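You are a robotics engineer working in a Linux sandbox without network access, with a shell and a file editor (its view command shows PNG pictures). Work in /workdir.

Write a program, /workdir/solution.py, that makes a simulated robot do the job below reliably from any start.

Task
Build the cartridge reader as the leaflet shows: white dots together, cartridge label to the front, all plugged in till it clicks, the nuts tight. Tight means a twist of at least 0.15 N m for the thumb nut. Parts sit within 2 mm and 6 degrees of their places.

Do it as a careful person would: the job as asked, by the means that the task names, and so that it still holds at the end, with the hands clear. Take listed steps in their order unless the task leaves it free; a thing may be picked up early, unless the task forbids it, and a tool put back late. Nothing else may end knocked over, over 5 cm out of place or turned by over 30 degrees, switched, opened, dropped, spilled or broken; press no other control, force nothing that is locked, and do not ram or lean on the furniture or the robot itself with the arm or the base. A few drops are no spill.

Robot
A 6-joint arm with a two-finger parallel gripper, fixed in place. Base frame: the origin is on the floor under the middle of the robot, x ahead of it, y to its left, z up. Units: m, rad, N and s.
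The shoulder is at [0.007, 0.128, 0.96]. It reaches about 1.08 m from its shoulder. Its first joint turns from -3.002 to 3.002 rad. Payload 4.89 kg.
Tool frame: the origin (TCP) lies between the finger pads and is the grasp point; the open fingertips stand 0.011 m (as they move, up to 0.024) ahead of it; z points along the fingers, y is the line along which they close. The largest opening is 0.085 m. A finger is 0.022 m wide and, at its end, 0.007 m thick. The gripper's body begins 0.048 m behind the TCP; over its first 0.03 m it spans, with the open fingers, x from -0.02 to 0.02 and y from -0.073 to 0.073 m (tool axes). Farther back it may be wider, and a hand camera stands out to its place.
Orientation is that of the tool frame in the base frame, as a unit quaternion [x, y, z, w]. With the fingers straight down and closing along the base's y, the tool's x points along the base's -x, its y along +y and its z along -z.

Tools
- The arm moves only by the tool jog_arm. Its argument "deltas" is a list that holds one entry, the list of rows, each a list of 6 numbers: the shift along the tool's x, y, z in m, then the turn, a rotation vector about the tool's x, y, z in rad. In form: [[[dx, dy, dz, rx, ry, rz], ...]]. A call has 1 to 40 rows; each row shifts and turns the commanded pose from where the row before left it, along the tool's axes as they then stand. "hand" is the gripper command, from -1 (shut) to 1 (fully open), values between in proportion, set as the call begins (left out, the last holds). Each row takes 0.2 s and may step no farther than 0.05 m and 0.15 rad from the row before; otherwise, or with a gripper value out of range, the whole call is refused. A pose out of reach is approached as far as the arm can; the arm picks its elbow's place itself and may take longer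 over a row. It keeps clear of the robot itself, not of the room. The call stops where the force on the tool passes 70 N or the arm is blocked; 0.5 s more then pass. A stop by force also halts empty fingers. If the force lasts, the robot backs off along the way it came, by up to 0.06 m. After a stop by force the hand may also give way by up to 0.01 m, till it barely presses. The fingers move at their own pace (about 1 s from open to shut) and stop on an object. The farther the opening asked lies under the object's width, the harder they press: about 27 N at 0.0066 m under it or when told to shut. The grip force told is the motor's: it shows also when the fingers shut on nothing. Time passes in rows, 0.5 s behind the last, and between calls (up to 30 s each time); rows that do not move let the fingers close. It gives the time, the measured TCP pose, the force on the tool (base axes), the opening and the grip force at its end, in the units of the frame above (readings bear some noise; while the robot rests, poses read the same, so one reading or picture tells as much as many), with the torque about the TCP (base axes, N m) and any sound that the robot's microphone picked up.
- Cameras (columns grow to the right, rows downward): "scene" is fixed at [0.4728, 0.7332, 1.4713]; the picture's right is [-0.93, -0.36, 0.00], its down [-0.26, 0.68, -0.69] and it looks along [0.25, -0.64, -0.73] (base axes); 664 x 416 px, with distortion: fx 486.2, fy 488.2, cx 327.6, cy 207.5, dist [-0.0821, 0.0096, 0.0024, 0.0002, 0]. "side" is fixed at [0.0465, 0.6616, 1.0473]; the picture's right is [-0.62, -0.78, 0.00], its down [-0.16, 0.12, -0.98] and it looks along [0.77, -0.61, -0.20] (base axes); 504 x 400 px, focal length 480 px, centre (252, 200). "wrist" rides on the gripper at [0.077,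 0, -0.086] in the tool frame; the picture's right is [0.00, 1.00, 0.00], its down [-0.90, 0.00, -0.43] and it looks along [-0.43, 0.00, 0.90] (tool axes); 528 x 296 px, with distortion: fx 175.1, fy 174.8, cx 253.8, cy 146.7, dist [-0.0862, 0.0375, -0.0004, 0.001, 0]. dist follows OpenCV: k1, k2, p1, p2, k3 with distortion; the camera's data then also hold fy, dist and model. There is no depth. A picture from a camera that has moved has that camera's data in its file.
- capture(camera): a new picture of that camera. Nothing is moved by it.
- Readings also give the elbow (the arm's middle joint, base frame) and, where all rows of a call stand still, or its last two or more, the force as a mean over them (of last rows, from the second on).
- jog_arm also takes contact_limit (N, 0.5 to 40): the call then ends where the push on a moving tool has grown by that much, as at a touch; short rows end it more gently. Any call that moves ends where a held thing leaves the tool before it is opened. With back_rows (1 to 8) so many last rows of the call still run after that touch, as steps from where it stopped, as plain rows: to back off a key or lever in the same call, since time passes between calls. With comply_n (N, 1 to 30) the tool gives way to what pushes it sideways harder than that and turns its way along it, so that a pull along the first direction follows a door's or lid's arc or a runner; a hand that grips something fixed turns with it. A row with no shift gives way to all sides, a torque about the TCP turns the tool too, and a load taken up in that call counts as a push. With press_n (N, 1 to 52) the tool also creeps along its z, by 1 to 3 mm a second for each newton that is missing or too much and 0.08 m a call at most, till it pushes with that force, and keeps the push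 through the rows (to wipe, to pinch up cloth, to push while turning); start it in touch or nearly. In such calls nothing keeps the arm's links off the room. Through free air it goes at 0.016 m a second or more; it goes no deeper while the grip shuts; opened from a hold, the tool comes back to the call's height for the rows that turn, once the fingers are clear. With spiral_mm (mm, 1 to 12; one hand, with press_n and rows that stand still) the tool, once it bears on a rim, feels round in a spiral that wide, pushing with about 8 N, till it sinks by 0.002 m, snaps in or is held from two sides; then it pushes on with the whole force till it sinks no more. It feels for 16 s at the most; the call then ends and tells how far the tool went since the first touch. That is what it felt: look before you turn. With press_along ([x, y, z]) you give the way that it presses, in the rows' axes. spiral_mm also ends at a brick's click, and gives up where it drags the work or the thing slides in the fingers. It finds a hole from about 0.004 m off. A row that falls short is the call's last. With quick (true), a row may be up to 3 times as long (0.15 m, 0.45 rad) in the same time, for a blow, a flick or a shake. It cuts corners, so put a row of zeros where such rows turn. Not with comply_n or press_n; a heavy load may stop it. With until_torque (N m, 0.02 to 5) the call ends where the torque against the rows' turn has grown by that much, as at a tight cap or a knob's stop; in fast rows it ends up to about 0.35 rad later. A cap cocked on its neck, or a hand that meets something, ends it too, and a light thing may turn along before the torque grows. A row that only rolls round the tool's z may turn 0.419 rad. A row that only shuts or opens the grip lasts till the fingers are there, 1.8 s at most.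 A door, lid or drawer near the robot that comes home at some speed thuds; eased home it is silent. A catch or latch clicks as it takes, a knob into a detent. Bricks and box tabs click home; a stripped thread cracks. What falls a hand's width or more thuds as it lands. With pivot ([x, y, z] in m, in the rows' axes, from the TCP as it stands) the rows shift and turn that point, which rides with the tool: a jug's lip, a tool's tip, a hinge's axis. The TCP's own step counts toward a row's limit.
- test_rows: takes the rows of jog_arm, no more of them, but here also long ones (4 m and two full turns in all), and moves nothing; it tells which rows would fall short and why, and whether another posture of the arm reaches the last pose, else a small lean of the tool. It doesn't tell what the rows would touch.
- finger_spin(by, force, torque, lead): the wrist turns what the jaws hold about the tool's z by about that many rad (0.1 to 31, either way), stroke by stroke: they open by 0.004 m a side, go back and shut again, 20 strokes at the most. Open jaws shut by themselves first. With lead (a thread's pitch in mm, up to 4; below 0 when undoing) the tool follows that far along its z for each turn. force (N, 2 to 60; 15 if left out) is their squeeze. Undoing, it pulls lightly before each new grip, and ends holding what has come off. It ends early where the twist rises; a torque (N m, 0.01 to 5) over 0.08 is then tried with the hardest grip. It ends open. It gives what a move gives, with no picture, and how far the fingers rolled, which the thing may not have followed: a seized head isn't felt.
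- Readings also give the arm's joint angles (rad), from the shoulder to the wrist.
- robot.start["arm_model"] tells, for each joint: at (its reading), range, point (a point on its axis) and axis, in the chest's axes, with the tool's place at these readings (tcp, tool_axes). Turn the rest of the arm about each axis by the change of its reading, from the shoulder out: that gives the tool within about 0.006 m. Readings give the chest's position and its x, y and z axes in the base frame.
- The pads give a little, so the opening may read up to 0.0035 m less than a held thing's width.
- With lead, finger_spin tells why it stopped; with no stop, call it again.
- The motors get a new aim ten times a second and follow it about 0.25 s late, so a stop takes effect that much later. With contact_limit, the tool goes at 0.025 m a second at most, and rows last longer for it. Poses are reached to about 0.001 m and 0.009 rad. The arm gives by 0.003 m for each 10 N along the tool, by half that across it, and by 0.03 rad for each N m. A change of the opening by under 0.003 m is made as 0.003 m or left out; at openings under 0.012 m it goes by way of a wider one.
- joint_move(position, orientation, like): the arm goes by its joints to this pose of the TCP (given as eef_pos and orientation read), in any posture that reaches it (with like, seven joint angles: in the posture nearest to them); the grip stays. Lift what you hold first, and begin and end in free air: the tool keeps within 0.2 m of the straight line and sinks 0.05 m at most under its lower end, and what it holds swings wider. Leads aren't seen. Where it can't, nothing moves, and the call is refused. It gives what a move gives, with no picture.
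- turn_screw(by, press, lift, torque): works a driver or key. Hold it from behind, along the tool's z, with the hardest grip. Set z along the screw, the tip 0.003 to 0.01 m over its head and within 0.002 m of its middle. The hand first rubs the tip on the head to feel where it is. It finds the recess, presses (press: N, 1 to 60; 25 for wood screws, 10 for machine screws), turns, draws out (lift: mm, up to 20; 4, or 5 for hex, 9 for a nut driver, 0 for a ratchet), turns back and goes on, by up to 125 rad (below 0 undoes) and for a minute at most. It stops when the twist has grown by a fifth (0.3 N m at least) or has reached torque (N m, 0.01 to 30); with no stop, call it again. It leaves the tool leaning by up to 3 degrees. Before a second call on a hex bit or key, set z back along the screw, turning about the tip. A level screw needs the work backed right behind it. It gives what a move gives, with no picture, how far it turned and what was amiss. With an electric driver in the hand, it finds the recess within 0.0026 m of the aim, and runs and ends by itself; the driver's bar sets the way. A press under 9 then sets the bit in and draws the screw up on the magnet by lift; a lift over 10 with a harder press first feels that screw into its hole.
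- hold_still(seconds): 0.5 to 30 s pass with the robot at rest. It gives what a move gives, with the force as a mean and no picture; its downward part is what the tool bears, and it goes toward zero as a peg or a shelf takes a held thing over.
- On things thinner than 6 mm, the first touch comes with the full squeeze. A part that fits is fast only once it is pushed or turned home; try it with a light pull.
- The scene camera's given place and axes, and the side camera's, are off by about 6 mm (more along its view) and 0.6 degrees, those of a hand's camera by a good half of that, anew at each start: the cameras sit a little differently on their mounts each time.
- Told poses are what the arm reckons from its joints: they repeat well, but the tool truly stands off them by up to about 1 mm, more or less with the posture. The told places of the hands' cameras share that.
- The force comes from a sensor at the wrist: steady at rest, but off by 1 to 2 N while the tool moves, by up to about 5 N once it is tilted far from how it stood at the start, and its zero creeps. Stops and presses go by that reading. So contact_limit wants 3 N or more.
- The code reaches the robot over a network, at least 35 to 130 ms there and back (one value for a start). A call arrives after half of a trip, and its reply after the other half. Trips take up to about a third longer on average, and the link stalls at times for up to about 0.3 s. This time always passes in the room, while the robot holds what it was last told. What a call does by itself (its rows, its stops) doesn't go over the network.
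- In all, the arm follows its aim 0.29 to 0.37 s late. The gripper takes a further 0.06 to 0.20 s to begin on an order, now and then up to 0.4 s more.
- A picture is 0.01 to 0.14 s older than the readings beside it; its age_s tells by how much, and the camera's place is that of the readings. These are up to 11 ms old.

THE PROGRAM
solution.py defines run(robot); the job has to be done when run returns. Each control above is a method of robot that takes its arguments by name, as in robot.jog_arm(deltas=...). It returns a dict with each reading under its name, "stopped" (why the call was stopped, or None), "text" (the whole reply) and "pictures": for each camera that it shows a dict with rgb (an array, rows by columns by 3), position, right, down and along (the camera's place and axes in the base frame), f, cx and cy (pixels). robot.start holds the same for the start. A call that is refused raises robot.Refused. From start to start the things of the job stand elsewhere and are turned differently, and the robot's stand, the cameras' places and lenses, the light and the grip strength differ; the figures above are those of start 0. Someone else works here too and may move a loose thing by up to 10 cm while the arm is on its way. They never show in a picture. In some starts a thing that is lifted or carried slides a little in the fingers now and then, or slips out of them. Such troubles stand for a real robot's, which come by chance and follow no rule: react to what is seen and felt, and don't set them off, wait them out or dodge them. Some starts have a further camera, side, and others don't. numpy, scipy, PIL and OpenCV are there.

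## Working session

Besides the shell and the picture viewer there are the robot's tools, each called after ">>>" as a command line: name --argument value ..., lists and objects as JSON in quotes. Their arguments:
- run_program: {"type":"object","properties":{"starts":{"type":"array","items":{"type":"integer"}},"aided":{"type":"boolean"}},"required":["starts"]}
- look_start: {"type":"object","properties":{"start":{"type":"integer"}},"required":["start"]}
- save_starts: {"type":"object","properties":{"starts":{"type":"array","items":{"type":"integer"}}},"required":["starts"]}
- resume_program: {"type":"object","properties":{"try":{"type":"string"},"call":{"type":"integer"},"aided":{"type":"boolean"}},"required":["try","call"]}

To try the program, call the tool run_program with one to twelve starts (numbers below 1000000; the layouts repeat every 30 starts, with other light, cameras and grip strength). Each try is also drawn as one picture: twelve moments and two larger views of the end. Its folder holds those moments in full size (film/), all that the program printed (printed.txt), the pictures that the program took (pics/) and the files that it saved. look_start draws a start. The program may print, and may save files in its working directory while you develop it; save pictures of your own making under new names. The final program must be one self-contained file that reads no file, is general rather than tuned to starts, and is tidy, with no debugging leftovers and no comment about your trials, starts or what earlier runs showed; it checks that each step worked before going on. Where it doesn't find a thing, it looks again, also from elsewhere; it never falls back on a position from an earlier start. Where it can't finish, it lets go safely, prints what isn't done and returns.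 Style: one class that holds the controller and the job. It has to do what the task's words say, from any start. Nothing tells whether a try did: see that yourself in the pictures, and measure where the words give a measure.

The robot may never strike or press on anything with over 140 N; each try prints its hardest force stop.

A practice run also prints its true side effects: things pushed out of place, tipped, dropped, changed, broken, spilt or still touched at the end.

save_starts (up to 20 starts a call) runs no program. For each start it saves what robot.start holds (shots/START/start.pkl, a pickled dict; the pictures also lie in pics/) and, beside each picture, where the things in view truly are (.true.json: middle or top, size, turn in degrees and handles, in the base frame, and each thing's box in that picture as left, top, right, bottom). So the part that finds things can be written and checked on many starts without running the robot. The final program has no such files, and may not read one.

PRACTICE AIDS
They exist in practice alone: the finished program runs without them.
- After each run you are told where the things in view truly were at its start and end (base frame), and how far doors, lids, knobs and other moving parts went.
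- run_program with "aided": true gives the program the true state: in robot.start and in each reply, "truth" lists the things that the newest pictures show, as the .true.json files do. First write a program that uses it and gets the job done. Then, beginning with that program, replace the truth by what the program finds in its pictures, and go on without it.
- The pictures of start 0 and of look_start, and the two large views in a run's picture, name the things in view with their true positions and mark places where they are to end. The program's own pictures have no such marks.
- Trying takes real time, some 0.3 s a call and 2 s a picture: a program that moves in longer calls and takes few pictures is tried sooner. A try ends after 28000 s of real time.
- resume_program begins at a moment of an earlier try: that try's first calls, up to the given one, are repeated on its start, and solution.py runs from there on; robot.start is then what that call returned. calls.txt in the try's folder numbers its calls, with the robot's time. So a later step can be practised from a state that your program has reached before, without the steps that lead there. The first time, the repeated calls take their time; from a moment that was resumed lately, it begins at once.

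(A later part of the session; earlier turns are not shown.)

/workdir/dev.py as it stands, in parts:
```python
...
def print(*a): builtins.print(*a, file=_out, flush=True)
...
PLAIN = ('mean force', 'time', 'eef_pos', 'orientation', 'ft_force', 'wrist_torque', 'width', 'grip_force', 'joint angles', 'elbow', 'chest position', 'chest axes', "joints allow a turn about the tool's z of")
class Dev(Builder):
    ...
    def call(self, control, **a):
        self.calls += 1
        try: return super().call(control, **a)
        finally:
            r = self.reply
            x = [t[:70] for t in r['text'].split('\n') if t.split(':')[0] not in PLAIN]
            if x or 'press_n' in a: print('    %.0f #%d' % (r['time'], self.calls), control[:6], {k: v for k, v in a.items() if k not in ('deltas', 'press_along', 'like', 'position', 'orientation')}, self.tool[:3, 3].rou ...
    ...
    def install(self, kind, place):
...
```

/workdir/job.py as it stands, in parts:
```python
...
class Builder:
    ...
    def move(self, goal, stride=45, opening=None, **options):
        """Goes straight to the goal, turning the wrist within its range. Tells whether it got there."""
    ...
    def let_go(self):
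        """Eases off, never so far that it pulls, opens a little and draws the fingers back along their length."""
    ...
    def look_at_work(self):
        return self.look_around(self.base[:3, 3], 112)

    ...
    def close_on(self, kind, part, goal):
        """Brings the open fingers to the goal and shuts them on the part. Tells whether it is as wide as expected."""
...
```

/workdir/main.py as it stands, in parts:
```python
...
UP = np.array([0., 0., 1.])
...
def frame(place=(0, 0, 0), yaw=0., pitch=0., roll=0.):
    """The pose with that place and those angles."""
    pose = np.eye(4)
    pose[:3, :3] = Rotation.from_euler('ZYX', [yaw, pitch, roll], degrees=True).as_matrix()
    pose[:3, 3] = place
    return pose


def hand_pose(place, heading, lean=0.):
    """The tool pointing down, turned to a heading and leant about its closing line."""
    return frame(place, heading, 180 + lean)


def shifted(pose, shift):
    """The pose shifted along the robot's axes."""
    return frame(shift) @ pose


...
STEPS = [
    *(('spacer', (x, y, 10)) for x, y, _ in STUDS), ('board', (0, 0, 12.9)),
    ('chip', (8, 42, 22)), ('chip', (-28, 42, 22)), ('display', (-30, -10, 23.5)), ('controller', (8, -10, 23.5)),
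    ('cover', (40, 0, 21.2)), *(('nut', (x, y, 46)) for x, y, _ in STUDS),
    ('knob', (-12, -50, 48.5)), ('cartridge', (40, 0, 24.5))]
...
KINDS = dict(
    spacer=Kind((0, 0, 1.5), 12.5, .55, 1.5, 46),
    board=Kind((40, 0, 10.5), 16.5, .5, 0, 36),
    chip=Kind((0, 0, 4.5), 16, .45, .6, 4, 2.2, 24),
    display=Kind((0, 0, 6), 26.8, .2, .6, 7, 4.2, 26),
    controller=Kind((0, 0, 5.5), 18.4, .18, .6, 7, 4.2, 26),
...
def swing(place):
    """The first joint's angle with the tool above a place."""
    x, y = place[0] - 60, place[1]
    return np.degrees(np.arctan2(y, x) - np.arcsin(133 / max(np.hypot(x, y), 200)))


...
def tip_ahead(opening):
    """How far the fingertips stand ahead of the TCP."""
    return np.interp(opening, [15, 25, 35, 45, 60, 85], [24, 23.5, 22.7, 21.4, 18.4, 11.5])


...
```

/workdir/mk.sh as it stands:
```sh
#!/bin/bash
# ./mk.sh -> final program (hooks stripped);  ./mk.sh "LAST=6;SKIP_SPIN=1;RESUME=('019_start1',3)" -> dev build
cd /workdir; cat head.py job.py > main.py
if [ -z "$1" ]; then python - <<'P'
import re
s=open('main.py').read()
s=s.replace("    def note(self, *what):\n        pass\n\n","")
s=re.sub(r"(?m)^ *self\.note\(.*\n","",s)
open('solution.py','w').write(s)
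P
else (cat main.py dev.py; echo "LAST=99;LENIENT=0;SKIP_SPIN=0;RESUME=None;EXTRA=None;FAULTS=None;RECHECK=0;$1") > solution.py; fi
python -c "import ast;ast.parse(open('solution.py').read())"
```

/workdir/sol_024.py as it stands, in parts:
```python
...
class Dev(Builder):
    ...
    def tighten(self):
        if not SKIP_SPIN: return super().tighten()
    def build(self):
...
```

```bash
cd /workdir && cat dev.py && cat sum.sh sh.sh t49.py
```

```text
import builtins, pickle, time as _time, traceback
_out = open('out.txt', 'w')
def print(*a): builtins.print(*a, file=_out, flush=True)
NAMES = dict(spacer='spacer', board='board', chip='chip', display='display', controller='controller', cover='cover', nut='nut', knob='knob', cartridge='cartridge')
HALF = dict(spacer=5, board=26.6, chip=4, display=6, controller=6.3, cover=17, nut=6, knob=7.5, cartridge=29)
PLAIN = ('mean force', 'time', 'eef_pos', 'orientation', 'ft_force', 'wrist_torque', 'width', 'grip_force', 'joint angles', 'elbow', 'chest position', 'chest axes', "joints allow a turn about the tool's z of")
class Dev(Builder):
    truth = None; calls = 0; shots = 0
    def call(self, control, **a):
        self.calls += 1
        try: return super().call(control, **a)
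        finally:
            r = self.reply
            x = [t[:70] for t in r['text'].split('\n') if t.split(':')[0] not in PLAIN]
            if x or 'press_n' in a: print('    %.0f #%d' % (r['time'], self.calls), control[:6], {k: v for k, v in a.items() if k not in ('deltas', 'press_along', 'like', 'position', 'orientation')}, self.tool[:3, 3].round(1), r['ft_force'], r['wrist_torque'], 'w%.1f' % self.opening, x)
    def look(self):
        self.calls += 1
        o = self.robot.capture(camera='wrist'); p = o['pictures']['wrist']; self.truth = o.get('truth')
        self.gaps.append(np.array(p['position']) * 1000 - (self.tool @ MOUNT)[:3, 3]); gap = np.mean(self.gaps, 0)
        with open('log.pkl', 'ab') as f:
            pickle.dump(dict(p, gap=gap, mat=self.mat, rgb=cv2.imencode('.png', p['rgb'])[1], tool=self.tool, opening=self.opening, eye=self.eye.copy(), gains=self.gains, truth=self.truth, call=self.calls, time=self.reply['time'], held=self.held and (self.held.kind, self.held.pose), base=self.base, done=list(self.done)), f)
        self.shots += 1
        return make_view(p, gap, self.opening, self.eye, self.gains)
    def note(self, tag, kind, *what):
        text = []
        for w in what:
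            if isinstance(w, np.ndarray) and w.shape == (4, 4):
                m = carry(w, [-40 * (kind == 'cover'), 0, HALF[kind] * (tag != 'lump')])
                text.append('%s yaw %.1f tilt %.1f' % (m.round(1), yaw_of(w), tilt_of(w)))
                T = [t for t in self.truth or [] if NAMES[kind] in t['name']]
                if T:
                    t = min(T, key=lambda t: np.linalg.norm(np.array(t['centre']) * 1000 - m))
                    text.append('| err %s yaw %.0f true tilt %s' % ((m - np.array(t['centre']) * 1000).round(1), 0 if kind in ROUND else wrap(yaw_of(w) - t['yaw'] - 90), t['tilt']))
            else: text.append(np.round(w, 1) if isinstance(w, float) else w)
        print('%.0f p%d' % (self.reply['time'], self.shots - 1), tag, kind, *text)
    def survey(self):
        print('%.0f p%d survey' % (self.reply['time'], self.shots)); super().survey()
    def accept(self, kind, height):
        ok = super().accept(kind, height) or SKIP_SPIN and kind == 'nut' and height < 7
        T = [t for t in self.truth or [] if NAMES[kind] in t['name']]
        if not ok:
            print('   NOT ACCEPTED', round(height, 1), [(carry(np.linalg.inv(self.base), np.array(t['centre']) * 1000).round(0), t['yaw'], t['tilt']) for t in T])
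        return ok
    def bring(self, seat):
        kind = self.held.kind
        if not hasattr(self, 'faults'):
            self.rng = np.random.default_rng(int(self.mat[0, 3] * 1000)); self.faults = FAULTS(self.rng) if FAULTS else []
        if kind in self.faults:
            self.faults.remove(kind); share = self.rng.uniform(.05, .9)
            goal = self.seated(seat); mid = shifted(self.aim, (goal - self.aim)[:3, 3] * share * [1, 1, 0])
            mid[2, 3] = self.base[2, 3] + 70 + max(24, self.held.pose[2, 3])
            self.travel(mid)
            if kind in PINS and self.rng.random() < .4:
                mid = mid @ frame(UP * 24, 0, 0, self.rng.uniform(20, 40) * self.rng.choice([-1, 1])) @ frame(UP * -24); mid[2, 3] += 10; self.move(mid)
            held, self.held = self.held, None
            self.move(shifted(mid, (goal - mid)[:3, 3] * [.5, .5, 0]), opening=self.opening + 6)
            self.held = held; self.headroom = HEADROOM.get(kind, 0); self.adrift = True; self.lost = (self.tool @ held.pose)[:3, 3]
            print('%.0f p%d INJECTED' % (self.reply['time'], self.shots), kind, round(share, 2))
            raise Setback('injected drop')
        return super().bring(seat)
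    def install(self, kind, place):
        if kind == 'knob' and RECHECK:
            seat = self.base @ frame(STEPS[10][1])
            try:
                self.bumps = []; part = frame(seat[:3, 3], swing(seat[:3, 3]) - 90)
                self.close_on('nut', part, part @ hand_pose(KINDS['nut'].tips + UP * tip_ahead(20), 90)); self.held = None
                for torque in (.15, .2, .3):
                    self.call('finger_spin', by=1, lead=.8, torque=torque); print('RECHECK', torque, [t for t in self.reply['text'].split('\n') if t.split(':')[0] not in PLAIN])
            except Setback as s: print('RECHECK failed', s); self.let_go()
            self.move(shifted(self.aim, UP * 35), 12)
        try: super().install(kind, place)
        except Unfinished as t:
            if not FAULTS or kind not in ('nut', 'knob', 'chip', 'display'): raise
            print('Not finished (going on):', t); self.done.append((kind, place))
    def tighten(self):
        if not SKIP_SPIN or RECHECK and not self.has('nut'): return super().tighten()
    def build(self):
        np.set_printoptions(suppress=True, linewidth=200)
        first = 0
        if RESUME:
            import glob
            states = [pickle.load(open(f, 'rb')) for f in glob.glob('/workdir/runs/%s*/state%d.pkl' % RESUME)]
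            state = min(states, key=lambda s: apart(s['aim'], self.tool)); first = RESUME[1]; del states
            self.__dict__.update(state); self.headroom = 0; self.calls = state['calls']; self.overview = [make_view(*a[:3], self.eye, self.gains) for a in self.overview]
            self.record = self.look_around(self.base[:3, 3], 112) if first else []
        try:
            for k, step in enumerate([self.prepare] + [lambda a=a: self.install(*a) for a in STEPS]):
                if k < first: continue
                if k > LAST:
                    if EXTRA: globals()[EXTRA](self)
                    break
                state = {a: b for a, b in self.__dict__.items() if a not in ('robot', 'views', 'reply', 'overview', 'record')}
                state['overview'] = [(dict(rgb=np.uint8(np.round(v.rgb / self.gains)), right=v.told[:3, 0], down=v.told[:3, 1], along=v.told[:3, 2], position=v.told[:3, 3] / 1000, f=v.focal[0], fy=v.focal[1], cx=v.centre[0], cy=v.centre[1], dist=v.dist), 0, v.opening) for v in self.overview]
                pickle.dump(state, open('state%d.pkl' % k, 'wb'))
                print('== step', k, 'after call', self.calls, 'time %.0f cpu %.0f' % (self.reply['time'], _time.process_time()))
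                step()
                if k == 0: print('eye', self.eye.round(2), 'base', self.base[:3, 3].round(1), 'yaw %.2f' % yaw_of(self.base), list(self.standing))
            print('FINISHED')
        except Unfinished as trouble: print(f'Not finished: {trouble}.')
        except Exception: print(traceback.format_exc())
        self.held = None
        self.move(shifted(self.aim, UP * 80))
def run(robot): Dev(robot).build()


def tumble(b, kind, quarters, looks=True):
    """Fault injection: lays an upright part over by quarter turns in the workshop, and photographs each state."""
    b.lost, b.bumps = None, []
    b.fetch(kind)
    near = carry(b.mat, [-125, 200, 0])
    b.travel(hand_pose(near + [70, 0, 140], swing(near))); b.views = [b.look()]
    spot = b.free_spot(near, True); heading = swing(spot) + (150 if swing(spot) > 0 else -150)
    print('spot', carry(np.linalg.inv(b.mat), spot).round(), heading)
    b.put_at(spot, tipped(kind, spot, heading, 0) @ np.linalg.inv(b.held.pose) if kind not in ROUND else hand_pose(spot, heading))
    for q in range(quarters):
        part = tipped(kind, spot, heading, -90 * q)
        part = shifted(part, UP * (spot[2] - body(kind, part)[:, 2].min()))
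        if kind == 'cartridge':
            b.move(shifted(b.aim, UP * 30)); b.travel(hand_pose(spot + UP * 110, heading), 0)
            b.move(hand_pose(spot + UP * 75 + frame(yaw=heading)[:3, 0] * -25, heading))
            b.move(hand_pose(spot + UP * 75 + frame(yaw=heading)[:3, 0] * 5, heading), 5)
        else:
            width = KINDS[kind].width
            goal = hand_pose(carry(part, waist(kind)), heading, -25) @ frame((0, 0, 3 - tip_ahead(width)))
            b.close_on(kind, part, shifted(goal, UP * max(spot[2] + 1 - finger_sweep(goal, width, width)[:, 2].min(), 0)))
            b.lift(30); b.put_at(spot, hand_pose(spot, heading, 62))
        b.look_around(spot)
        print('STATE p%d' % (b.shots - 1), kind, [(t['centre'], t['yaw'], t['tilt']) for t in b.truth or [] if kind in t['name'] and np.hypot(*(np.array(t['centre'][:2]) * 1000 - spot[:2])) < 70])
    part = tipped(kind, spot, heading, -90 * quarters)
    if kind == 'cartridge':
        t = [t for t in b.truth if t['name'] == 'game cartridge'][0]
        part = tipped(kind, np.array(t['centre']) * 1000 + frame(yaw=heading)[:3, 0] * 2.7, heading, -90)
    return shifted(part, UP * (spot[2] - body(kind, part)[:, 2].min()))


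def mechanics(b):
    for kind, quarters in (('nut', 2), ('knob', 2), ('cartridge', 1)):
        try:
            part = tumble(b, kind, quarters)
            b.grasp(kind, part); b.lift(15); b.stand_up()
            spot = b.lost
            b.look_around(spot)
            print('AFTER p%d' % (b.shots - 1), kind, [(t['centre'], t['yaw'], t['tilt']) for t in b.truth or [] if kind in t['name'] and np.hypot(*(np.array(t['centre'][:2]) * 1000 - spot[:2])) < 70])
        except Setback as s:
            print('SETBACK', s); b.let_go()


def drops(b):
    """Fault injection: lets a plate go somewhere over the base, and photographs it."""
    rng = np.random.default_rng(int(b.base[0, 3] * 1000))
    kind = 'cover' if rng.random() < .5 else 'board'
    if kind == 'cover':
        b.install(*STEPS[4])
    b.lost, b.bumps = None, []
    b.fetch(kind)
    side = np.sign(b.aim[1, 3] - b.base[1, 3])
    b.travel(frame(b.base[:3, 3] + UP * (75 + b.held.pose[2, 3]) + [rng.uniform(-20, 20), side * rng.uniform(0, 110), 0]) @ shifted(b.aim, -b.aim[:3, 3]))
    if rng.random() < .4:
        b.move(b.aim @ frame(yaw=rng.uniform(-50, 50)))
    b.lost = (b.tool @ b.held.pose)[:3, 3]
    b.held = None; b.headroom = 80
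    b.set_opening(30)
    b.call('hold_still', seconds=1)
    b.move(shifted(b.aim, UP * 40))
    b.look_around(b.base[:3, 3], 112)
    b.look_around(b.lost)
    print('STATE p%d' % (b.shots - 1), kind, b.lost.round(), [(t['centre'], t['yaw'], t['tilt']) for t in b.truth or [] if kind in t['name']])
    t = [t for t in b.truth or [] if kind in t['name']][0]
    b.look_around(np.array(t['centre']) * 1000)
#!/bin/bash
for d in $(ls -d runs/$1_start* | sort -t t -k3 -n); do echo "== ${d#*start}: down $(grep -c 'set down' $d/out.txt) surv $(grep -c survey $d/out.txt) spir $(grep -c ' spiral ' $d/out.txt) $(grep -E 'Another try|NOT ACC|FINISHED|Not fin|Traceback|pop' $d/out.txt | sed -E 's/Another try at the //; s/ *NOT ACCEPTED ([^ ]*).*/NA \1/; s/.*pop.*/POP/' | cut -c1-60 | tr '\n' '|')"; done
#!/bin/bash
# compact log view: sh.sh run start [from] [to]
sed -e "s/stopped in row [0-9]*: the force on the tool changed by as much as was aske/TOUCH/; s/stopped in row [0-9]*: it sank and bears again, or is held from two sides; /SANK/; s/the tool went since the first touch/went/; s/jog_ar //; s/'contact_limit'/lim/; s/'press_n'/P/; s/'spiral_mm'/sp/; s/  */ /g" runs/$1_start$2/out.txt | cut -c1-230 | sed -n "${3:-1},${4:-\$}p"
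from t48 import *
def loadn(run,s,n):
    L=[]
    with open(f'runs/{run}_start{s}/log.pkl','rb') as f:
        while len(L)<n:
            try: L.append(pickle.load(f))
            except EOFError: break
    return L
def setup(run,s,i0,n=12):
    L=loadn(run,s,i0+n); I=inspects(L); i=[k for k in I if k>=i0-1][0]; j=[k for k in I if k<i][-1]
    b=builder(L,i+3); olds=[view(p) for p in L[j:j+4]]
    for v in b.views: v.shades['same']=unchanged(v,olds)
    return L,b,i
C35=[(60,78,'chip'),(62,83,'chip'),(64,83,'chip'),(65,88,'chip'),(66,189,'controller'),(71,88,'chip')]
if __name__=='__main__':
  ims=[]
  for s,i0,kind in C35:
    L,b,i=setup('035',s,i0)
    T=[t for p in L[i:i+4] for t in p['truth'] if kind in t['name']]
    t=min(T,key=lambda t:np.linalg.norm(np.array(t['centre'])*1000-b.base[:3,3])); c=np.array(t['centre'])*1000
    print(s,kind,c-b.base[:3,3],t['yaw'],t['tilt'])
    top=b.relief(b.base[:3,3],100)
    for h in top+np.arange(-10,27,4):
        points,same=room_map(b.views,frame([*b.base[:2,3],h]),130,'same')
        print('   ',round(h-top),[((l.pose[:2,3]-c[:2]).round().tolist(),round(l.width),round(l.length),round(yaw_of(l.pose)),round(b.off_work(l.pose))) for l in lumps(points,same==0) if b.off_work(l.pose)<30])
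    ims+=[label(crop(p,c,40,4),s) for p in L[i:i+4]]
  montage(ims,'v/a.png',8,.62)
```

```bash
cd /workdir && cat > chk.py <<'E'
import ast,builtins,symtable,sys,re
src=open('solution.py').read()
top=symtable.symtable(src,'s','exec')
G={s.get_name() for s in top.get_symbols() if s.is_assigned() or s.is_imported() or s.is_namespace()}
used=set()
def walk(t):
    for s in t.get_symbols():
        if s.is_global() and s.is_referenced():
            used.add(s.get_name())
            if s.get_name() not in G and not hasattr(builtins,s.get_name()): print('undefined',s.get_name(),'in',t.get_name())
        if t.get_type()=='function' and s.is_local() and not s.is_referenced() and not s.is_free() and not s.get_name().startswith(('_','.')):
            free=any(s.get_name() in [x.get_name() for x in c.get_symbols() if x.is_free()] for c in t.get_children())
            if not free and s.get_name()!='self': print('unused local',s.get_name(),'in',t.get_name())
    for c in t.get_children(): walk(c)
walk(top)
print('unused globals',G-used-{s.get_name() for s in top.get_symbols() if s.is_referenced()})
tree=ast.parse(src)
cls=[n for n in tree.body if isinstance(n,ast.ClassDef) and n.name=='Builder'][0]
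meths={n.name:n for n in cls.body if isinstance(n,ast.FunctionDef)}
stores={n.attr for n in ast.walk(cls) if isinstance(n,ast.Attribute) and isinstance(n.value,ast.Name) and n.value.id=='self' and isinstance(n.ctx,ast.Store)}
loads={n.attr for n in ast.walk(cls) if isinstance(n,ast.Attribute) and isinstance(n.value,ast.Name) and n.value.id=='self' and isinstance(n.ctx,ast.Load)}
print('unknown attrs',loads-stores-set(meths)); print('unused attrs',(stores|set(meths))-loads)
funcs={n.name:n for n in tree.body if isinstance(n,ast.FunctionDef)}
for n in ast.walk(tree):
    if isinstance(n,ast.Call):
        f=None
        if isinstance(n.func,ast.Name) and n.func.id in funcs: f,off=funcs[n.func.id],0
        elif isinstance(n.func,ast.Attribute) and isinstance(n.func.value,ast.Name) and n.func.value.id=='self' and n.func.attr in meths: f,off=meths[n.func.attr],1
        if f and not any(isinstance(a,ast.Starred) for a in n.args):
            names=[a.arg for a in f.args.args][off:]; need=len(names)-len(f.args.defaults)
            given=len(n.args)+sum(k.arg in names for k in n.keywords)
            if given<need or (len(n.args)>len(names) and not f.args.vararg): print('arity',f.name,n.lineno)
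print('max col',max(map(len,src.split('\n'))),'lines',src.count('\n'))
E
./mk.sh && python chk.py; sed -i 's/, 0, v.opening) for v/, 0, 85) for v/' dev.py; cat t48.py | head -40; ls runs | tail -14
```

```text
unused local a in box
unused local opening in finger_sweep
unused local tips in grips
unused local middle in grips
unused local depth in grips
unused local sides in grips
unused local half in unhidden
unused local tip in unhidden
unused local view in colour_balance
unused local name in share
unused local points in share
unused local name in room_map
unused local rims in search_outline
unused local view in board_marks
unused local pose in board_marks
unused local part in misses
unused local point in read_dot
unused local ridge in read_rim
unused local camera in read_rim
unused local sigma in smooth
unused local field in paint
unused local units in move
unused local above in look_around
unused local ahead in survey
unused local camera in survey
unused local least in upright
unused local middle in on_edge
unused local half in on_edge
unused local face in on_edge
unused local size in footprints
unused local seats in stray
unused local along in rests
unused local middle in measure
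unused local farthest in choose_grip
unused local kind in lift
unused globals {'run'}
unknown attrs set()
unused attrs {'__init__', 'build'}
max col 120 lines 1564
from t40 import *
Builder.note=lambda self,*a: print('     note',[x.round(1) if hasattr(x,'round') and np.size(x)==1 else x for x in a if np.size(x)==1])
def err(kind,pose,L,idx):
    m=carry(pose,UP*size_of(kind)[2]/2)
    T=[t for i in idx for t in L[i]['truth'] if kind in t['name'] and 'reader' not in t['name']]
    t=min(T,key=lambda t:np.linalg.norm(np.array(t['centre'])*1000-m))
    return (m-np.array(t['centre'])*1000).round(1), round(wrap(2*(yaw_of(pose)-t['yaw']-90))/2), round(tilt_of(pose)), t['tilt']
def show_grip(b,kind,p):
    pose,tool,plain=b.choose_grip(kind,p); w=width_of(kind,pose,tool)
    print('      grip w',round(w,1),'tips rel',(carry(tool,UP*tip_ahead(w))-carry(pose,waist(kind))).round(1),'lean',round(180-tilt_of(tool)),plain)
if __name__=='__main__':
  for s,i0,kind in CASES+[(45,107,'display'),(47,99,'chip'),(42,54,'spacer'),(46,26,'spacer')]:
    L=load('033',s)[:i0+30]; I=inspects(L); i=[k for k in I if k>=i0-1][0]; j=[k for k in I if k<i][-1]
    b=builder(L,i+3); olds=[view(p) for p in L[j:j+4]]
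    for v in b.views: v.shades['same']=unchanged(v,olds)
    p=b.stray(kind); print(s,kind,'stray',None if p is None else err(kind,p,L,range(i,i+4)))
    if p is not None: show_grip(b,kind,p)
    b=builder(L,i+7)
    for p in b.sightings(b.views,kind,L[i+7]['tool'][:3,3],(120,120))[:2]:
        print('   sight',err(kind,p,L,range(i+4,i+8))); show_grip(b,kind,b.measure(kind,p))
  for s,i in ((38,332),(42,336)):
    L=load('033',s); b=builder(L,i)
    for v in b.views: v.shades['same']=1-cv2.morphologyEx(np.uint8(v.shades['orange']),cv2.MORPH_CLOSE,np.ones((31,31),np.uint8))
    p=b.stray('cartridge'); print(s,'stray',None if p is None else err('cartridge',p,L,range(i-3,i+1)))
    if p is not None: show_grip(b,'cartridge',p)
037_start93
037_start94
038_start100
038_start101
038_start102
038_start83
038_start85
038_start93
038_start94
038_start95
038_start96
038_start97
038_start98
038_start99
```

```bash
cd /workdir && python - <<'E'
s=open('dev.py').read()
old=s[s.index("        if kind == 'knob' and RECHECK:"):s.index("        try: super().install(kind, place)")]
new='''        for k in range(10, 14) if kind == 'knob' and RECHECK else ():
            seat = self.base @ frame(STEPS[k][1])
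            try:
                self.bumps = []; part = frame(seat[:3, 3], swing(seat[:3, 3]) - 90)
                if k == 10: self.look_at_work(); print('NUTS', [(t['centre'], t['yaw']) for t in self.truth if 'nut' in t['name']])
                self.close_on('nut', part, part @ hand_pose(KINDS['nut'].tips + UP * tip_ahead(20), 90)); self.held = None
                self.call('finger_spin', by=1, lead=.8, torque=.15); print('RECHECK', k, [t for t in self.reply['text'].split('\\n') if t.split(':')[0] not in PLAIN])
            except Setback as s: print('RECHECK failed', s); self.let_go()
            self.move(shifted(self.aim, UP * 35), 12)
            if k == 13: self.look_at_work(); print('NUTS', [(t['centre'], t['yaw']) for t in self.truth if 'nut' in t['name']])
'''
s=s.replace(old,new).replace("if not SKIP_SPIN or RECHECK and not self.has('nut'):","if not SKIP_SPIN:")
open('dev.py','w').write(s)
E
./mk.sh "RECHECK=1;FAULTS=lambda r:list(r.choice(['spacer','board','chip','display','controller','cover','nut','knob','cartridge'],2,replace=False))"
```

```text
(no output)
```

>>> run_program --starts '[103,104,105,106,107,108,109,110,111,112,113,114]' --aided true

```text
start 103: the program ran to its end; ended at 2026 s after 920 calls; force stops 0; side effects: none; picture: runs/039_start103/film.png
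truly, at the start (base frame, m): spacer middle [0.661, 0.03, 0.749], turned 119.0 degrees; spacer middle [0.633, -0.123, 0.749], turned -65.0 degrees; spacer middle [0.628, -0.013, 0.749], turned -7.0 degrees; spacer middle [0.694, 0.027, 0.749], turned 41.0 degrees; reader board middle [0.85, 0.251, 0.771], turned -90.0 degrees; clear cover middle [0.86, -0.189, 0.761], turned -72.0 degrees; memory chip middle [0.75, 0.178, 0.748], turned 51.0 degrees; memory chip middle [0.638, 0.095, 0.748], turned -22.0 degrees; controller module middle [0.735, 0.261, 0.751], turned -90.0 degrees; display module middle [0.659, 0.254, 0.75], turned -65.0 degrees; thumb nut middle [0.735, -0.104, 0.75], turned -90.0 degrees; thumb nut middle [0.721, -0.172, 0.75], turned 158.0 degrees; thumb nut middle [0.693, -0.105, 0.75], turned -128.0 degrees; thumb nut middle [0.675, -0.159, 0.75], turned -90.0 degrees; menu knob middle [0.676, -0.272, 0.751], turned 75.0 degrees; game cartridge middle [0.735, -0.226, 0.773], turned -90.0 degrees
truly, at the end (base frame, m): spacer middle [0.839, -0.039, 0.759], turned 124.0 degrees; spacer middle [0.735, 0.111, 0.759], turned -4.0 degrees; reader board middle [0.787, 0.036, 0.784], turned -90.0 degrees; clear cover middle [0.787, 0.036, 0.782], turned -90.0 degrees; memory chip middle [0.795, 0.078, 0.77], turned -90.0 degrees; memory chip middle [0.759, 0.078, 0.77], turned -90.0 degrees; controller module middle [0.795, 0.026, 0.774], turned -90.0 degrees; display module middle [0.757, 0.026, 0.774], turned -90.0 degrees; thumb nut middle [0.838, -0.039, 0.796], turned -128.0 degrees; thumb nut middle [0.734, 0.111, 0.796], turned 126.0 degrees; thumb nut middle [0.838, 0.111, 0.796], turned -174.0 degrees; thumb nut middle [0.734, -0.039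, 0.796], turned -135.0 degrees; menu knob middle [0.775, -0.014, 0.8], turned 70.0 degrees; game cartridge middle [0.827, 0.036, 0.798], turned -90.0 degrees; reader base middle [0.786, 0.036, 0.772], turned -90.0 degrees; reader kit mat middle [0.776, 0.036, 0.746], turned -90.0 degrees

start 104: the program ran to its end; ended at 1800 s after 859 calls; force stops 0; side effects: none; picture: runs/039_start104/film.png
truly, at the start (base frame, m): spacer middle [0.59, 0.168, 0.749], turned 102.0 degrees; spacer middle [0.59, 0.059, 0.749], turned -150.0 degrees; spacer middle [0.595, -0.021, 0.749], turned 106.0 degrees; spacer middle [0.581, 0.009, 0.749], turned 100.0 degrees; reader board middle [0.804, 0.277, 0.768], turned -5.0 degrees; clear cover middle [0.8, -0.179, 0.761], turned -90.0 degrees; memory chip middle [0.685, 0.186, 0.748], turned -90.0 degrees; memory chip middle [0.587, 0.203, 0.748], turned -11.0 degrees; controller module middle [0.571, 0.284, 0.748], turned -76.0 degrees; display module middle [0.603, 0.351, 0.748], turned -179.0 degrees; thumb nut middle [0.685, -0.104, 0.75], turned -90.0 degrees; thumb nut middle [0.685, -0.159, 0.75], turned -90.0 degrees; thumb nut middle [0.625, -0.104, 0.75], turned -90.0 degrees; thumb nut middle [0.623, -0.142, 0.75], turned -168.0 degrees; menu knob middle [0.619, -0.294, 0.747], turned 29.0 degrees; game cartridge middle [0.685, -0.226, 0.773], turned -90.0 degrees
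truly, at the end (base frame, m): spacer middle [0.684, -0.039, 0.759], turned 114.0 degrees; spacer middle [0.683, 0.111, 0.759], turned -143.0 degrees; spacer middle [0.788, -0.039, 0.759], turned 98.0 degrees; reader board middle [0.736, 0.036, 0.784], turned -90.0 degrees; clear cover middle [0.736, 0.036, 0.782], turned -90.0 degrees; memory chip middle [0.744, 0.078, 0.77], turned -90.0 degrees; memory chip middle [0.708, 0.078, 0.77], turned -89.0 degrees; controller module middle [0.744, 0.026, 0.774], turned -90.0 degrees; display module middle [0.706, 0.026, 0.774], turned -90.0 degrees; thumb nut middle [0.787, 0.111, 0.796], turned -128.0 degrees; thumb nut middle [0.683, -0.039, 0.796], turned 40.0 degrees; thumb nut middle [0.683, 0.111, 0.796], turned -124.0 degrees; thumb nut middle [0.787, -0.039, 0.796], turned 162.0 degrees; menu knob middle [0.724, -0.014, 0.8], turned 17.0 degrees; game cartridge middle [0.776, 0.036, 0.798], turned -90.0 degrees; reader base middle [0.735, 0.036, 0.772], turned -90.0 degrees

start 105: the program ran to its end; ended at 1993 s after 943 calls; force stops 0; side effects: none; picture: runs/039_start105/film.png
truly, at the start (base frame, m): spacer middle [0.611, -0.021, 0.749], turned 0.0 degrees; spacer middle [0.532, -0.071, 0.749], turned 42.0 degrees; spacer middle [0.543, 0.111, 0.749], turned -147.0 degrees; spacer middle [0.586, 0.143, 0.749], turned -158.0 degrees; reader board middle [0.75, 0.301, 0.771], turned -90.0 degrees; clear cover middle [0.75, -0.129, 0.761], turned -90.0 degrees; memory chip middle [0.635, 0.236, 0.748], turned -90.0 degrees; memory chip middle [0.528, 0.007, 0.748], turned -151.0 degrees; controller module middle [0.635, 0.311, 0.751], turned -90.0 degrees; display module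 middle [0.531, 0.358, 0.75], turned 138.0 degrees; thumb nut middle [0.635, -0.054, 0.75], turned -90.0 degrees; thumb nut middle [0.635, -0.109, 0.75], turned -90.0 degrees; thumb nut middle [0.575, -0.054, 0.75], turned -90.0 degrees; thumb nut middle [0.588, -0.108, 0.75], turned -3.0 degrees; menu knob middle [0.598, -0.267, 0.747], turned 177.0 degrees; game cartridge middle [0.635, -0.176, 0.773], turned -90.0 degrees
truly, at the end (base frame, m): spacer middle [0.634, 0.161, 0.759], turned -16.0 degrees; spacer middle [0.634, 0.011, 0.759], turned 43.0 degrees; spacer middle [0.738, 0.011, 0.759], turned -154.0 degrees; spacer middle [0.738, 0.161, 0.759], turned -123.0 degrees; reader board middle [0.686, 0.086, 0.784], turned -90.0 degrees; clear cover middle [0.686, 0.086, 0.782], turned -90.0 degrees; memory chip middle [0.658, 0.128, 0.77], turned -90.0 degrees; memory chip middle [0.694, 0.128, 0.77], turned -90.0 degrees; controller module middle [0.694, 0.076, 0.774], turned -90.0 degrees; display module middle [0.656, 0.076, 0.774], turned -90.0 degrees; thumb nut middle [0.737, 0.011, 0.796], turned -126.0 degrees; thumb nut middle [0.634, 0.161, 0.796], turned -105.0 degrees; thumb nut middle [0.633, 0.011, 0.796], turned -128.0 degrees; thumb nut middle [0.738, 0.161, 0.796], turned -36.0 degrees; menu knob middle [0.674, 0.036, 0.8], turned 172.0 degrees; game cartridge middle [0.726, 0.086, 0.798], turned -90.0 degrees

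start 106: the program ran to its end; ended at 1704 s after 800 calls; force stops 0; side effects: none; picture: runs/039_start106/film.png
truly, at the start (base frame, m): spacer middle [0.604, 0.172, 0.749], turned -138.0 degrees; spacer middle [0.638, 0.01, 0.749], turned 143.0 degrees; spacer middle [0.571, 0.047, 0.747], turned 71.0 degrees; spacer middle [0.584, -0.015, 0.749], turned -57.0 degrees; reader board middle [0.8, 0.301, 0.771], turned -90.0 degrees; clear cover middle [0.8, -0.129, 0.761], turned -90.0 degrees; memory chip middle [0.67, 0.234, 0.748], turned -99.0 degrees; memory chip middle [0.591, 0.262, 0.748], turned -31.0 degrees; controller module middle [0.711, 0.305, 0.751], turned -86.0 degrees; display module middle [0.589, 0.395, 0.75], turned -66.0 degrees; thumb nut middle [0.685, -0.054, 0.75], turned -90.0 degrees; thumb nut middle [0.685, -0.109, 0.75], turned -90.0 degrees; thumb nut middle [0.64, -0.038, 0.75], turned -34.0 degrees; thumb nut middle [0.638, -0.109, 0.75], turned -159.0 degrees; menu knob middle [0.688, -0.243, 0.749], turned -112.0 degrees; game cartridge middle [0.685, -0.176, 0.773], turned -90.0 degrees
truly, at the end (base frame, m): spacer middle [0.789, 0.011, 0.759], turned -135.0 degrees; spacer middle [0.788, 0.162, 0.759], turned 145.0 degrees; spacer middle [0.684, 0.161, 0.759], turned 45.0 degrees; spacer middle [0.685, 0.011, 0.759], turned -57.0 degrees; reader board middle [0.737, 0.086, 0.784], turned -90.0 degrees; clear cover middle [0.737, 0.086, 0.782], turned -90.0 degrees; memory chip middle [0.745, 0.128, 0.77], turned -90.0 degrees; memory chip middle [0.709, 0.128, 0.77], turned -89.0 degrees; controller module middle [0.745, 0.076, 0.774], turned -90.0 degrees; display module middle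 [0.707, 0.076, 0.774], turned -90.0 degrees; thumb nut middle [0.788, 0.011, 0.796], turned -130.0 degrees; thumb nut middle [0.788, 0.161, 0.796], turned -110.0 degrees; thumb nut middle [0.684, 0.161, 0.796], turned -72.0 degrees; thumb nut middle [0.684, 0.011, 0.796], turned 172.0 degrees; menu knob middle [0.725, 0.036, 0.8], turned -51.0 degrees; game cartridge middle [0.777, 0.086, 0.798], turned -90.0 degrees

start 107: the program ran to its end; ended at 2095 s after 1000 calls; force stops 0; side effects: none; picture: runs/039_start107/film.png
truly, at the start (base frame, m): spacer middle [0.698, 0.081, 0.749], turned -61.0 degrees; spacer middle [0.694, 0.003, 0.749], turned -7.0 degrees; spacer middle [0.728, 0.251, 0.749], turned 25.0 degrees; spacer middle [0.743, 0.066, 0.749], turned -143.0 degrees; reader board middle [0.9, 0.351, 0.771], turned -90.0 degrees; clear cover middle [0.887, -0.067, 0.761], turned -98.0 degrees; memory chip middle [0.771, 0.259, 0.748], turned -178.0 degrees; memory chip middle [0.667, 0.285, 0.746], turned -125.0 degrees; controller module middle [0.785, 0.361, 0.751], turned -90.0 degrees; display module middle [0.671, 0.394, 0.748], turned 67.0 degrees; thumb nut middle [0.785, -0.004, 0.75], turned -90.0 degrees; thumb nut middle [0.785, -0.059, 0.75], turned -90.0 degrees; thumb nut middle [0.725, -0.004, 0.75], turned -90.0 degrees; thumb nut middle [0.71, -0.053, 0.75], turned 56.0 degrees; menu knob middle [0.704, -0.103, 0.751], turned 54.0 degrees; game cartridge middle [0.785, -0.126, 0.773], turned -90.0 degrees
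truly, at the end (base frame, m): spacer middle [0.784, 0.211, 0.759], turned -68.0 degrees; spacer middle [0.888, 0.211, 0.759], turned 3.0 degrees; spacer middle [0.784, 0.061, 0.759], turned 23.0 degrees; spacer middle [0.888, 0.061, 0.759], turned -151.0 degrees; reader board middle [0.836, 0.136, 0.784], turned -90.0 degrees; clear cover middle [0.836, 0.136, 0.782], turned -90.0 degrees; memory chip middle [0.844, 0.178, 0.77], turned -90.0 degrees; memory chip middle [0.808, 0.178, 0.77], turned -90.0 degrees; controller module middle [0.844, 0.125, 0.774], turned -90.0 degrees; display module middle [0.806, 0.125, 0.774], turned -90.0 degrees; thumb nut middle [0.783, 0.211, 0.796], turned -117.0 degrees; thumb nut middle [0.784, 0.061, 0.796], turned -170.0 degrees; thumb nut middle [0.887, 0.211, 0.796], turned -110.0 degrees; thumb nut middle [0.888, 0.061, 0.796], turned 17.0 degrees; menu knob middle [0.824, 0.086, 0.8], turned 56.0 degrees; game cartridge middle [0.876, 0.136, 0.798], turned -90.0 degrees

start 108: the program ran to its end; ended at 1961 s after 918 calls; force stops 0; side effects: none; picture: runs/039_start108/film.png
truly, at the start (base frame, m): spacer middle [0.621, -0.077, 0.747], turned 158.0 degrees; spacer middle [0.677, 0.138, 0.749], turned -121.0 degrees; spacer middle [0.709, -0.073, 0.749], turned -75.0 degrees; spacer middle [0.636, 0.14, 0.749], turned -149.0 degrees; reader board middle [0.876, 0.327, 0.769], turned 172.0 degrees; clear cover middle [0.85, -0.179, 0.761], turned -90.0 degrees; memory chip middle [0.801, 0.151, 0.748], turned -160.0 degrees; memory chip middle [0.631, 0.019, 0.748], turned -11.0 degrees; controller module middle [0.747, 0.309, 0.751], turned 129.0 degrees; display module middle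 [0.632, 0.27, 0.75], turned -1.0 degrees; thumb nut middle [0.75, -0.115, 0.75], turned 43.0 degrees; thumb nut middle [0.735, -0.159, 0.75], turned -90.0 degrees; thumb nut middle [0.675, -0.104, 0.75], turned -90.0 degrees; thumb nut middle [0.686, -0.173, 0.75], turned -31.0 degrees; menu knob middle [0.693, -0.339, 0.747], turned 114.0 degrees; game cartridge middle [0.735, -0.226, 0.773], turned -90.0 degrees
truly, at the end (base frame, m): spacer middle [0.839, 0.112, 0.759], turned -108.0 degrees; spacer middle [0.838, -0.038, 0.759], turned -158.0 degrees; reader board middle [0.787, 0.037, 0.784], turned -90.0 degrees; clear cover middle [0.787, 0.037, 0.782], turned -90.0 degrees; memory chip middle [0.795, 0.079, 0.77], turned -91.0 degrees; memory chip middle [0.759, 0.079, 0.77], turned -90.0 degrees; controller module middle [0.795, 0.026, 0.774], turned -90.0 degrees; display module middle [0.757, 0.027, 0.774], turned -90.0 degrees; thumb nut middle [0.838, -0.039, 0.796], turned 6.0 degrees; thumb nut middle [0.839, 0.111, 0.796], turned -106.0 degrees; thumb nut middle [0.735, 0.112, 0.796], turned -123.0 degrees; thumb nut middle [0.734, -0.038, 0.796], turned -60.0 degrees; menu knob middle [0.775, -0.013, 0.8], turned 119.0 degrees; game cartridge middle [0.827, 0.036, 0.798], turned -91.0 degrees; reader base middle [0.786, 0.036, 0.772], turned -90.0 degrees; reader kit mat middle [0.776, 0.036, 0.746], turned -90.0 degrees

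start 109: the program ran to its end; ended at 1819 s after 829 calls; force stops 0; side effects: none; picture: runs/039_start109/film.png
truly, at the start (base frame, m): spacer middle [0.495, 0.251, 0.749], turned -119.0 degrees; spacer middle [0.527, 0.169, 0.749], turned -95.0 degrees; spacer middle [0.595, 0.296, 0.749], turned 99.0 degrees; spacer middle [0.479, 0.084, 0.749], turned 158.0 degrees; reader board middle [0.71, 0.322, 0.771], turned -42.0 degrees; clear cover middle [0.7, -0.129, 0.761], turned -90.0 degrees; memory chip middle [0.593, 0.222, 0.748], turned 44.0 degrees; memory chip middle [0.475, 0.156, 0.746], turned -71.0 degrees; controller module middle [0.47, 0.335, 0.75], turned 49.0 degrees; display module middle [0.525, 0.311, 0.75], turned -90.0 degrees; thumb nut middle [0.585, -0.054, 0.75], turned -90.0 degrees; thumb nut middle [0.585, -0.109, 0.75], turned -90.0 degrees; thumb nut middle [0.528, -0.044, 0.75], turned 6.0 degrees; thumb nut middle [0.525, -0.109, 0.75], turned -90.0 degrees; menu knob middle [0.501, -0.147, 0.751], turned -176.0 degrees; game cartridge middle [0.585, -0.176, 0.773], turned -90.0 degrees
truly, at the end (base frame, m): spacer middle [0.688, 0.161, 0.759], turned -119.0 degrees; spacer middle [0.688, 0.011, 0.759], turned -152.0 degrees; spacer middle [0.584, 0.161, 0.759], turned 105.0 degrees; spacer middle [0.584, 0.011, 0.759], turned 150.0 degrees; reader board middle [0.636, 0.086, 0.784], turned -90.0 degrees; clear cover middle [0.636, 0.086, 0.782], turned -90.0 degrees; memory chip middle [0.644, 0.128, 0.77], turned -90.0 degrees; memory chip middle [0.608, 0.128, 0.77], turned -90.0 degrees; controller module middle [0.644, 0.075, 0.774], turned -90.0 degrees; display module middle [0.606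, 0.075, 0.774], turned -90.0 degrees; thumb nut middle [0.687, 0.011, 0.796], turned -126.0 degrees; thumb nut middle [0.584, 0.161, 0.796], turned -114.0 degrees; thumb nut middle [0.688, 0.161, 0.796], turned 12.0 degrees; thumb nut middle [0.583, 0.011, 0.796], turned -138.0 degrees; menu knob middle [0.624, 0.036, 0.8], turned 176.0 degrees; game cartridge middle [0.676, 0.086, 0.798], turned -90.0 degrees

start 110: the program ran to its end; ended at 1708 s after 1164 calls; force stops 0; side effects: none; picture: runs/039_start110/film.png
truly, at the start (base frame, m): spacer middle [0.542, 0.121, 0.749], turned -171.0 degrees; spacer middle [0.52, 0.186, 0.748], turned 140.0 degrees; spacer middle [0.563, 0.201, 0.749], turned -99.0 degrees; spacer middle [0.519, 0.338, 0.747], turned -80.0 degrees; reader board middle [0.75, 0.401, 0.771], turned -90.0 degrees; clear cover middle [0.75, -0.029, 0.761], turned -90.0 degrees; memory chip middle [0.635, 0.336, 0.748], turned -90.0 degrees; memory chip middle [0.594, 0.341, 0.748], turned -117.0 degrees; controller module middle [0.522, 0.407, 0.748], turned -95.0 degrees; display module middle [0.599, 0.413, 0.75], turned 125.0 degrees; thumb nut middle [0.635, 0.046, 0.75], turned -90.0 degrees; thumb nut middle [0.635, -0.009, 0.75], turned -90.0 degrees; thumb nut middle [0.575, 0.046, 0.75], turned -90.0 degrees; thumb nut middle [0.588, -0.012, 0.75], turned -152.0 degrees; menu knob middle [0.594, -0.179, 0.747], turned 124.0 degrees; game cartridge middle [0.635, -0.076, 0.773], turned -90.0 degrees
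truly, at the end (base frame, m): spacer middle [0.633, 0.26, 0.759], turned 131.0 degrees; spacer middle [0.619, 0.343, 0.75], turned 47.0 degrees; spacer middle [0.737, 0.261, 0.759], turned -106.0 degrees; spacer middle [0.737, 0.111, 0.759], turned -45.0 degrees; reader board middle [0.75, 0.401, 0.771], turned -90.0 degrees; clear cover middle [0.75, -0.029, 0.761], turned -90.0 degrees; memory chip middle [0.635, 0.336, 0.748], turned -90.0 degrees; memory chip middle [0.593, 0.341, 0.748], turned -117.0 degrees; controller module middle [0.522, 0.407, 0.748], turned -95.0 degrees; display module middle [0.599, 0.413, 0.75], turned 125.0 degrees; thumb nut middle [0.635, 0.046, 0.75], turned -90.0 degrees; thumb nut middle [0.635, -0.009, 0.75], turned -90.0 degrees; thumb nut middle [0.575, 0.046, 0.75], turned -90.0 degrees; thumb nut middle [0.588, -0.012, 0.75], turned -152.0 degrees; menu knob middle [0.594, -0.179, 0.747], turned 124.0 degrees; game cartridge middle [0.635, -0.076, 0.773], turned -90.0 degrees

start 111: the program ran to its end; ended at 1872 s after 837 calls; force stops 0; side effects: none; picture: runs/039_start111/film.png
truly, at the start (base frame, m): spacer middle [0.632, 0.102, 0.749], turned 94.0 degrees; spacer middle [0.617, -0.017, 0.745], turned -103.0 degrees; spacer middle [0.632, 0.048, 0.749], turned 93.0 degrees; spacer middle [0.675, -0.01, 0.749], turned 54.0 degrees; reader board middle [0.85, 0.201, 0.771], turned -90.0 degrees; clear cover middle [0.854, -0.202, 0.761], turned -173.0 degrees; memory chip middle [0.751, 0.156, 0.748], turned -36.0 degrees; memory chip middle [0.645, -0.067, 0.748], turned -167.0 degrees; controller module middle [0.636, 0.277, 0.751], turned -49.0 degrees; display module middle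 [0.706, 0.222, 0.75], turned -103.0 degrees; thumb nut middle [0.735, -0.154, 0.75], turned -90.0 degrees; thumb nut middle [0.735, -0.209, 0.75], turned -90.0 degrees; thumb nut middle [0.675, -0.154, 0.75], turned -90.0 degrees; thumb nut middle [0.675, -0.209, 0.75], turned -90.0 degrees; menu knob middle [0.675, -0.343, 0.749], turned 107.0 degrees; game cartridge middle [0.735, -0.276, 0.773], turned -90.0 degrees
truly, at the end (base frame, m): spacer middle [0.839, -0.088, 0.759], turned 93.0 degrees; spacer middle [0.838, 0.062, 0.759], turned -124.0 degrees; spacer middle [0.734, 0.061, 0.759], turned 101.0 degrees; spacer middle [0.735, -0.089, 0.759], turned 100.0 degrees; reader board middle [0.787, -0.013, 0.784], turned -90.0 degrees; clear cover middle [0.787, -0.013, 0.782], turned -90.0 degrees; memory chip middle [0.759, 0.028, 0.77], turned -90.0 degrees; memory chip middle [0.795, 0.029, 0.77], turned -90.0 degrees; controller module middle [0.795, -0.023, 0.774], turned -90.0 degrees; display module middle [0.757, -0.024, 0.774], turned -90.0 degrees; thumb nut middle [0.839, -0.088, 0.796], turned -127.0 degrees; thumb nut middle [0.838, 0.062, 0.796], turned -128.0 degrees; thumb nut middle [0.734, 0.061, 0.796], turned -121.0 degrees; thumb nut middle [0.735, -0.089, 0.796], turned -133.0 degrees; menu knob middle [0.775, -0.063, 0.8], turned 159.0 degrees; game cartridge middle [0.827, -0.013, 0.798], turned -90.0 degrees

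start 112: the program ran to its end; ended at 1736 s after 807 calls; force stops 0; side effects: none; picture: runs/039_start112/film.png
truly, at the start (base frame, m): spacer middle [0.583, 0.007, 0.749], turned -149.0 degrees; spacer middle [0.62, 0.045, 0.749], turned 176.0 degrees; spacer middle [0.583, 0.179, 0.749], turned -162.0 degrees; spacer middle [0.577, -0.14, 0.749], turned -88.0 degrees; reader board middle [0.814, 0.239, 0.771], turned -64.0 degrees; clear cover middle [0.8, -0.229, 0.761], turned -90.0 degrees; memory chip middle [0.678, 0.167, 0.748], turned -30.0 degrees; memory chip middle [0.616, 0.1, 0.748], turned -27.0 degrees; controller module middle [0.593, 0.259, 0.751], turned -180.0 degrees; display module middle [0.625, 0.211, 0.75], turned -90.0 degrees; thumb nut middle [0.679, -0.137, 0.75], turned 125.0 degrees; thumb nut middle [0.685, -0.209, 0.75], turned -90.0 degrees; thumb nut middle [0.625, -0.154, 0.75], turned -90.0 degrees; thumb nut middle [0.625, -0.209, 0.75], turned -90.0 degrees; menu knob middle [0.586, -0.328, 0.751], turned 51.0 degrees; game cartridge middle [0.685, -0.276, 0.773], turned -90.0 degrees
truly, at the end (base frame, m): reader board middle [0.736, -0.014, 0.784], turned -90.0 degrees; clear cover middle [0.736, -0.014, 0.782], turned -90.0 degrees; memory chip middle [0.744, 0.028, 0.77], turned -90.0 degrees; memory chip middle [0.708, 0.028, 0.77], turned -90.0 degrees; controller module middle [0.744, -0.025, 0.775], turned -90.0 degrees; display module middle [0.706, -0.025, 0.774], turned -90.0 degrees; thumb nut middle [0.788, -0.089, 0.796], turned 91.0 degrees; thumb nut middle [0.788, 0.061, 0.796], turned -110.0 degrees; thumb nut middle [0.684, 0.061, 0.796], turned -125.0 degrees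; thumb nut middle [0.684, -0.089, 0.796], turned -137.0 degrees; menu knob middle [0.724, -0.064, 0.8], turned 52.0 degrees; game cartridge middle [0.776, -0.015, 0.798], turned -90.0 degrees; reader base middle [0.736, -0.014, 0.772], turned -90.0 degrees; reader kit mat middle [0.725, -0.014, 0.746], turned -90.0 degrees; cartridge reader leaflet middle [1.061, -0.072, 0.873], turned -81.0 degrees

start 113: the program ran to its end; ended at 759 s after 534 calls; force stops 0; side effects: none; picture: runs/039_start113/film.png
truly, at the start (base frame, m): spacer middle [0.605, 0.159, 0.749], turned 72.0 degrees; spacer middle [0.604, 0.074, 0.749], turned 119.0 degrees; spacer middle [0.564, 0.189, 0.746], turned -97.0 degrees; spacer middle [0.586, 0.236, 0.749], turned 40.0 degrees; reader board middle [0.8, 0.351, 0.771], turned -90.0 degrees; clear cover middle [0.826, -0.079, 0.759], turned 165.0 degrees; memory chip middle [0.677, 0.259, 0.748], turned 22.0 degrees; memory chip middle [0.583, 0.306, 0.748], turned -21.0 degrees; controller module middle [0.685, 0.361, 0.751], turned -90.0 degrees; display module middle [0.589, 0.368, 0.75], turned 67.0 degrees; thumb nut middle [0.685, -0.004, 0.75], turned -90.0 degrees; thumb nut middle [0.685, -0.059, 0.75], turned -90.0 degrees; thumb nut middle [0.644, 0.003, 0.75], turned 77.0 degrees; thumb nut middle [0.625, -0.059, 0.75], turned -90.0 degrees; menu knob middle [0.617, -0.223, 0.747], turned 131.0 degrees; game cartridge middle [0.685, -0.126, 0.773], turned -90.0 degrees
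truly, at the end (base frame, m): reader board middle [0.735, 0.136, 0.784], turned -90.0 degrees; clear cover middle [0.827, -0.079, 0.759], turned 165.0 degrees; memory chip middle [0.743, 0.178, 0.77], turned -90.0 degrees; memory chip middle [0.707, 0.178, 0.77], turned -90.0 degrees; controller module middle [0.726, 0.146, 0.775], turned -82.0 degrees; display module middle [0.705, 0.126, 0.774], turned -90.0 degrees; thumb nut middle [0.685, -0.004, 0.75], turned -90.0 degrees; thumb nut middle [0.685, -0.059, 0.75], turned -90.0 degrees; thumb nut middle [0.644, 0.003, 0.75], turned 77.0 degrees; thumb nut middle [0.625, -0.059, 0.75], turned -90.0 degrees; menu knob middle [0.617, -0.223, 0.747], turned 131.0 degrees; game cartridge middle [0.685, -0.126, 0.773], turned -90.0 degrees; reader base middle [0.735, 0.136, 0.772], turned -90.0 degrees; reader kit mat middle [0.725, 0.136, 0.746], turned -90.0 degrees; cartridge reader leaflet middle [1.064, 0.187, 0.873], turned -82.0 degrees

start 114: the program ran to its end; ended at 1979 s after 865 calls; force stops 0; side effects: none; picture: runs/039_start114/film.png
truly, at the start (base frame, m): spacer middle [0.535, 0.174, 0.749], turned 55.0 degrees; spacer middle [0.581, 0.191, 0.749], turned -25.0 degrees; spacer middle [0.582, -0.008, 0.749], turned 89.0 degrees; spacer middle [0.541, 0.025, 0.749], turned 145.0 degrees; reader board middle [0.761, 0.291, 0.768], turned -179.0 degrees; clear cover middle [0.792, -0.128, 0.761], turned 76.0 degrees; memory chip middle [0.622, 0.207, 0.748], turned 139.0 degrees; memory chip middle [0.573, 0.278, 0.748], turned 152.0 degrees; controller module middle [0.635, 0.311, 0.751], turned -90.0 degrees; display module middle [0.55, 0.33, 0.75], turned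 -6.0 degrees; thumb nut middle [0.618, -0.049, 0.75], turned 85.0 degrees; thumb nut middle [0.635, -0.109, 0.75], turned -90.0 degrees; thumb nut middle [0.575, -0.054, 0.75], turned -90.0 degrees; thumb nut middle [0.575, -0.109, 0.75], turned -90.0 degrees; menu knob middle [0.718, -0.257, 0.747], turned 6.0 degrees; game cartridge middle [0.635, -0.176, 0.773], turned -90.0 degrees
truly, at the end (base frame, m): spacer middle [0.634, 0.011, 0.759], turned 64.0 degrees; spacer middle [0.739, 0.011, 0.759], turned -17.0 degrees; spacer middle [0.738, 0.162, 0.759], turned 125.0 degrees; reader board middle [0.687, 0.086, 0.784], turned -90.0 degrees; clear cover middle [0.687, 0.086, 0.782], turned -90.0 degrees; memory chip middle [0.658, 0.128, 0.77], turned -90.0 degrees; memory chip middle [0.694, 0.128, 0.77], turned -90.0 degrees; controller module middle [0.695, 0.076, 0.775], turned -89.0 degrees; display module middle [0.657, 0.076, 0.774], turned -90.0 degrees; thumb nut middle [0.738, 0.011, 0.796], turned 53.0 degrees; thumb nut middle [0.738, 0.161, 0.796], turned -112.0 degrees; thumb nut middle [0.634, 0.161, 0.796], turned -129.0 degrees; thumb nut middle [0.634, 0.011, 0.796], turned -126.0 degrees; menu knob middle [0.675, 0.036, 0.8], turned 4.0 degrees; game cartridge middle [0.727, 0.086, 0.798], turned -89.0 degrees; reader base middle [0.686, 0.086, 0.772], turned -90.0 degrees
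```

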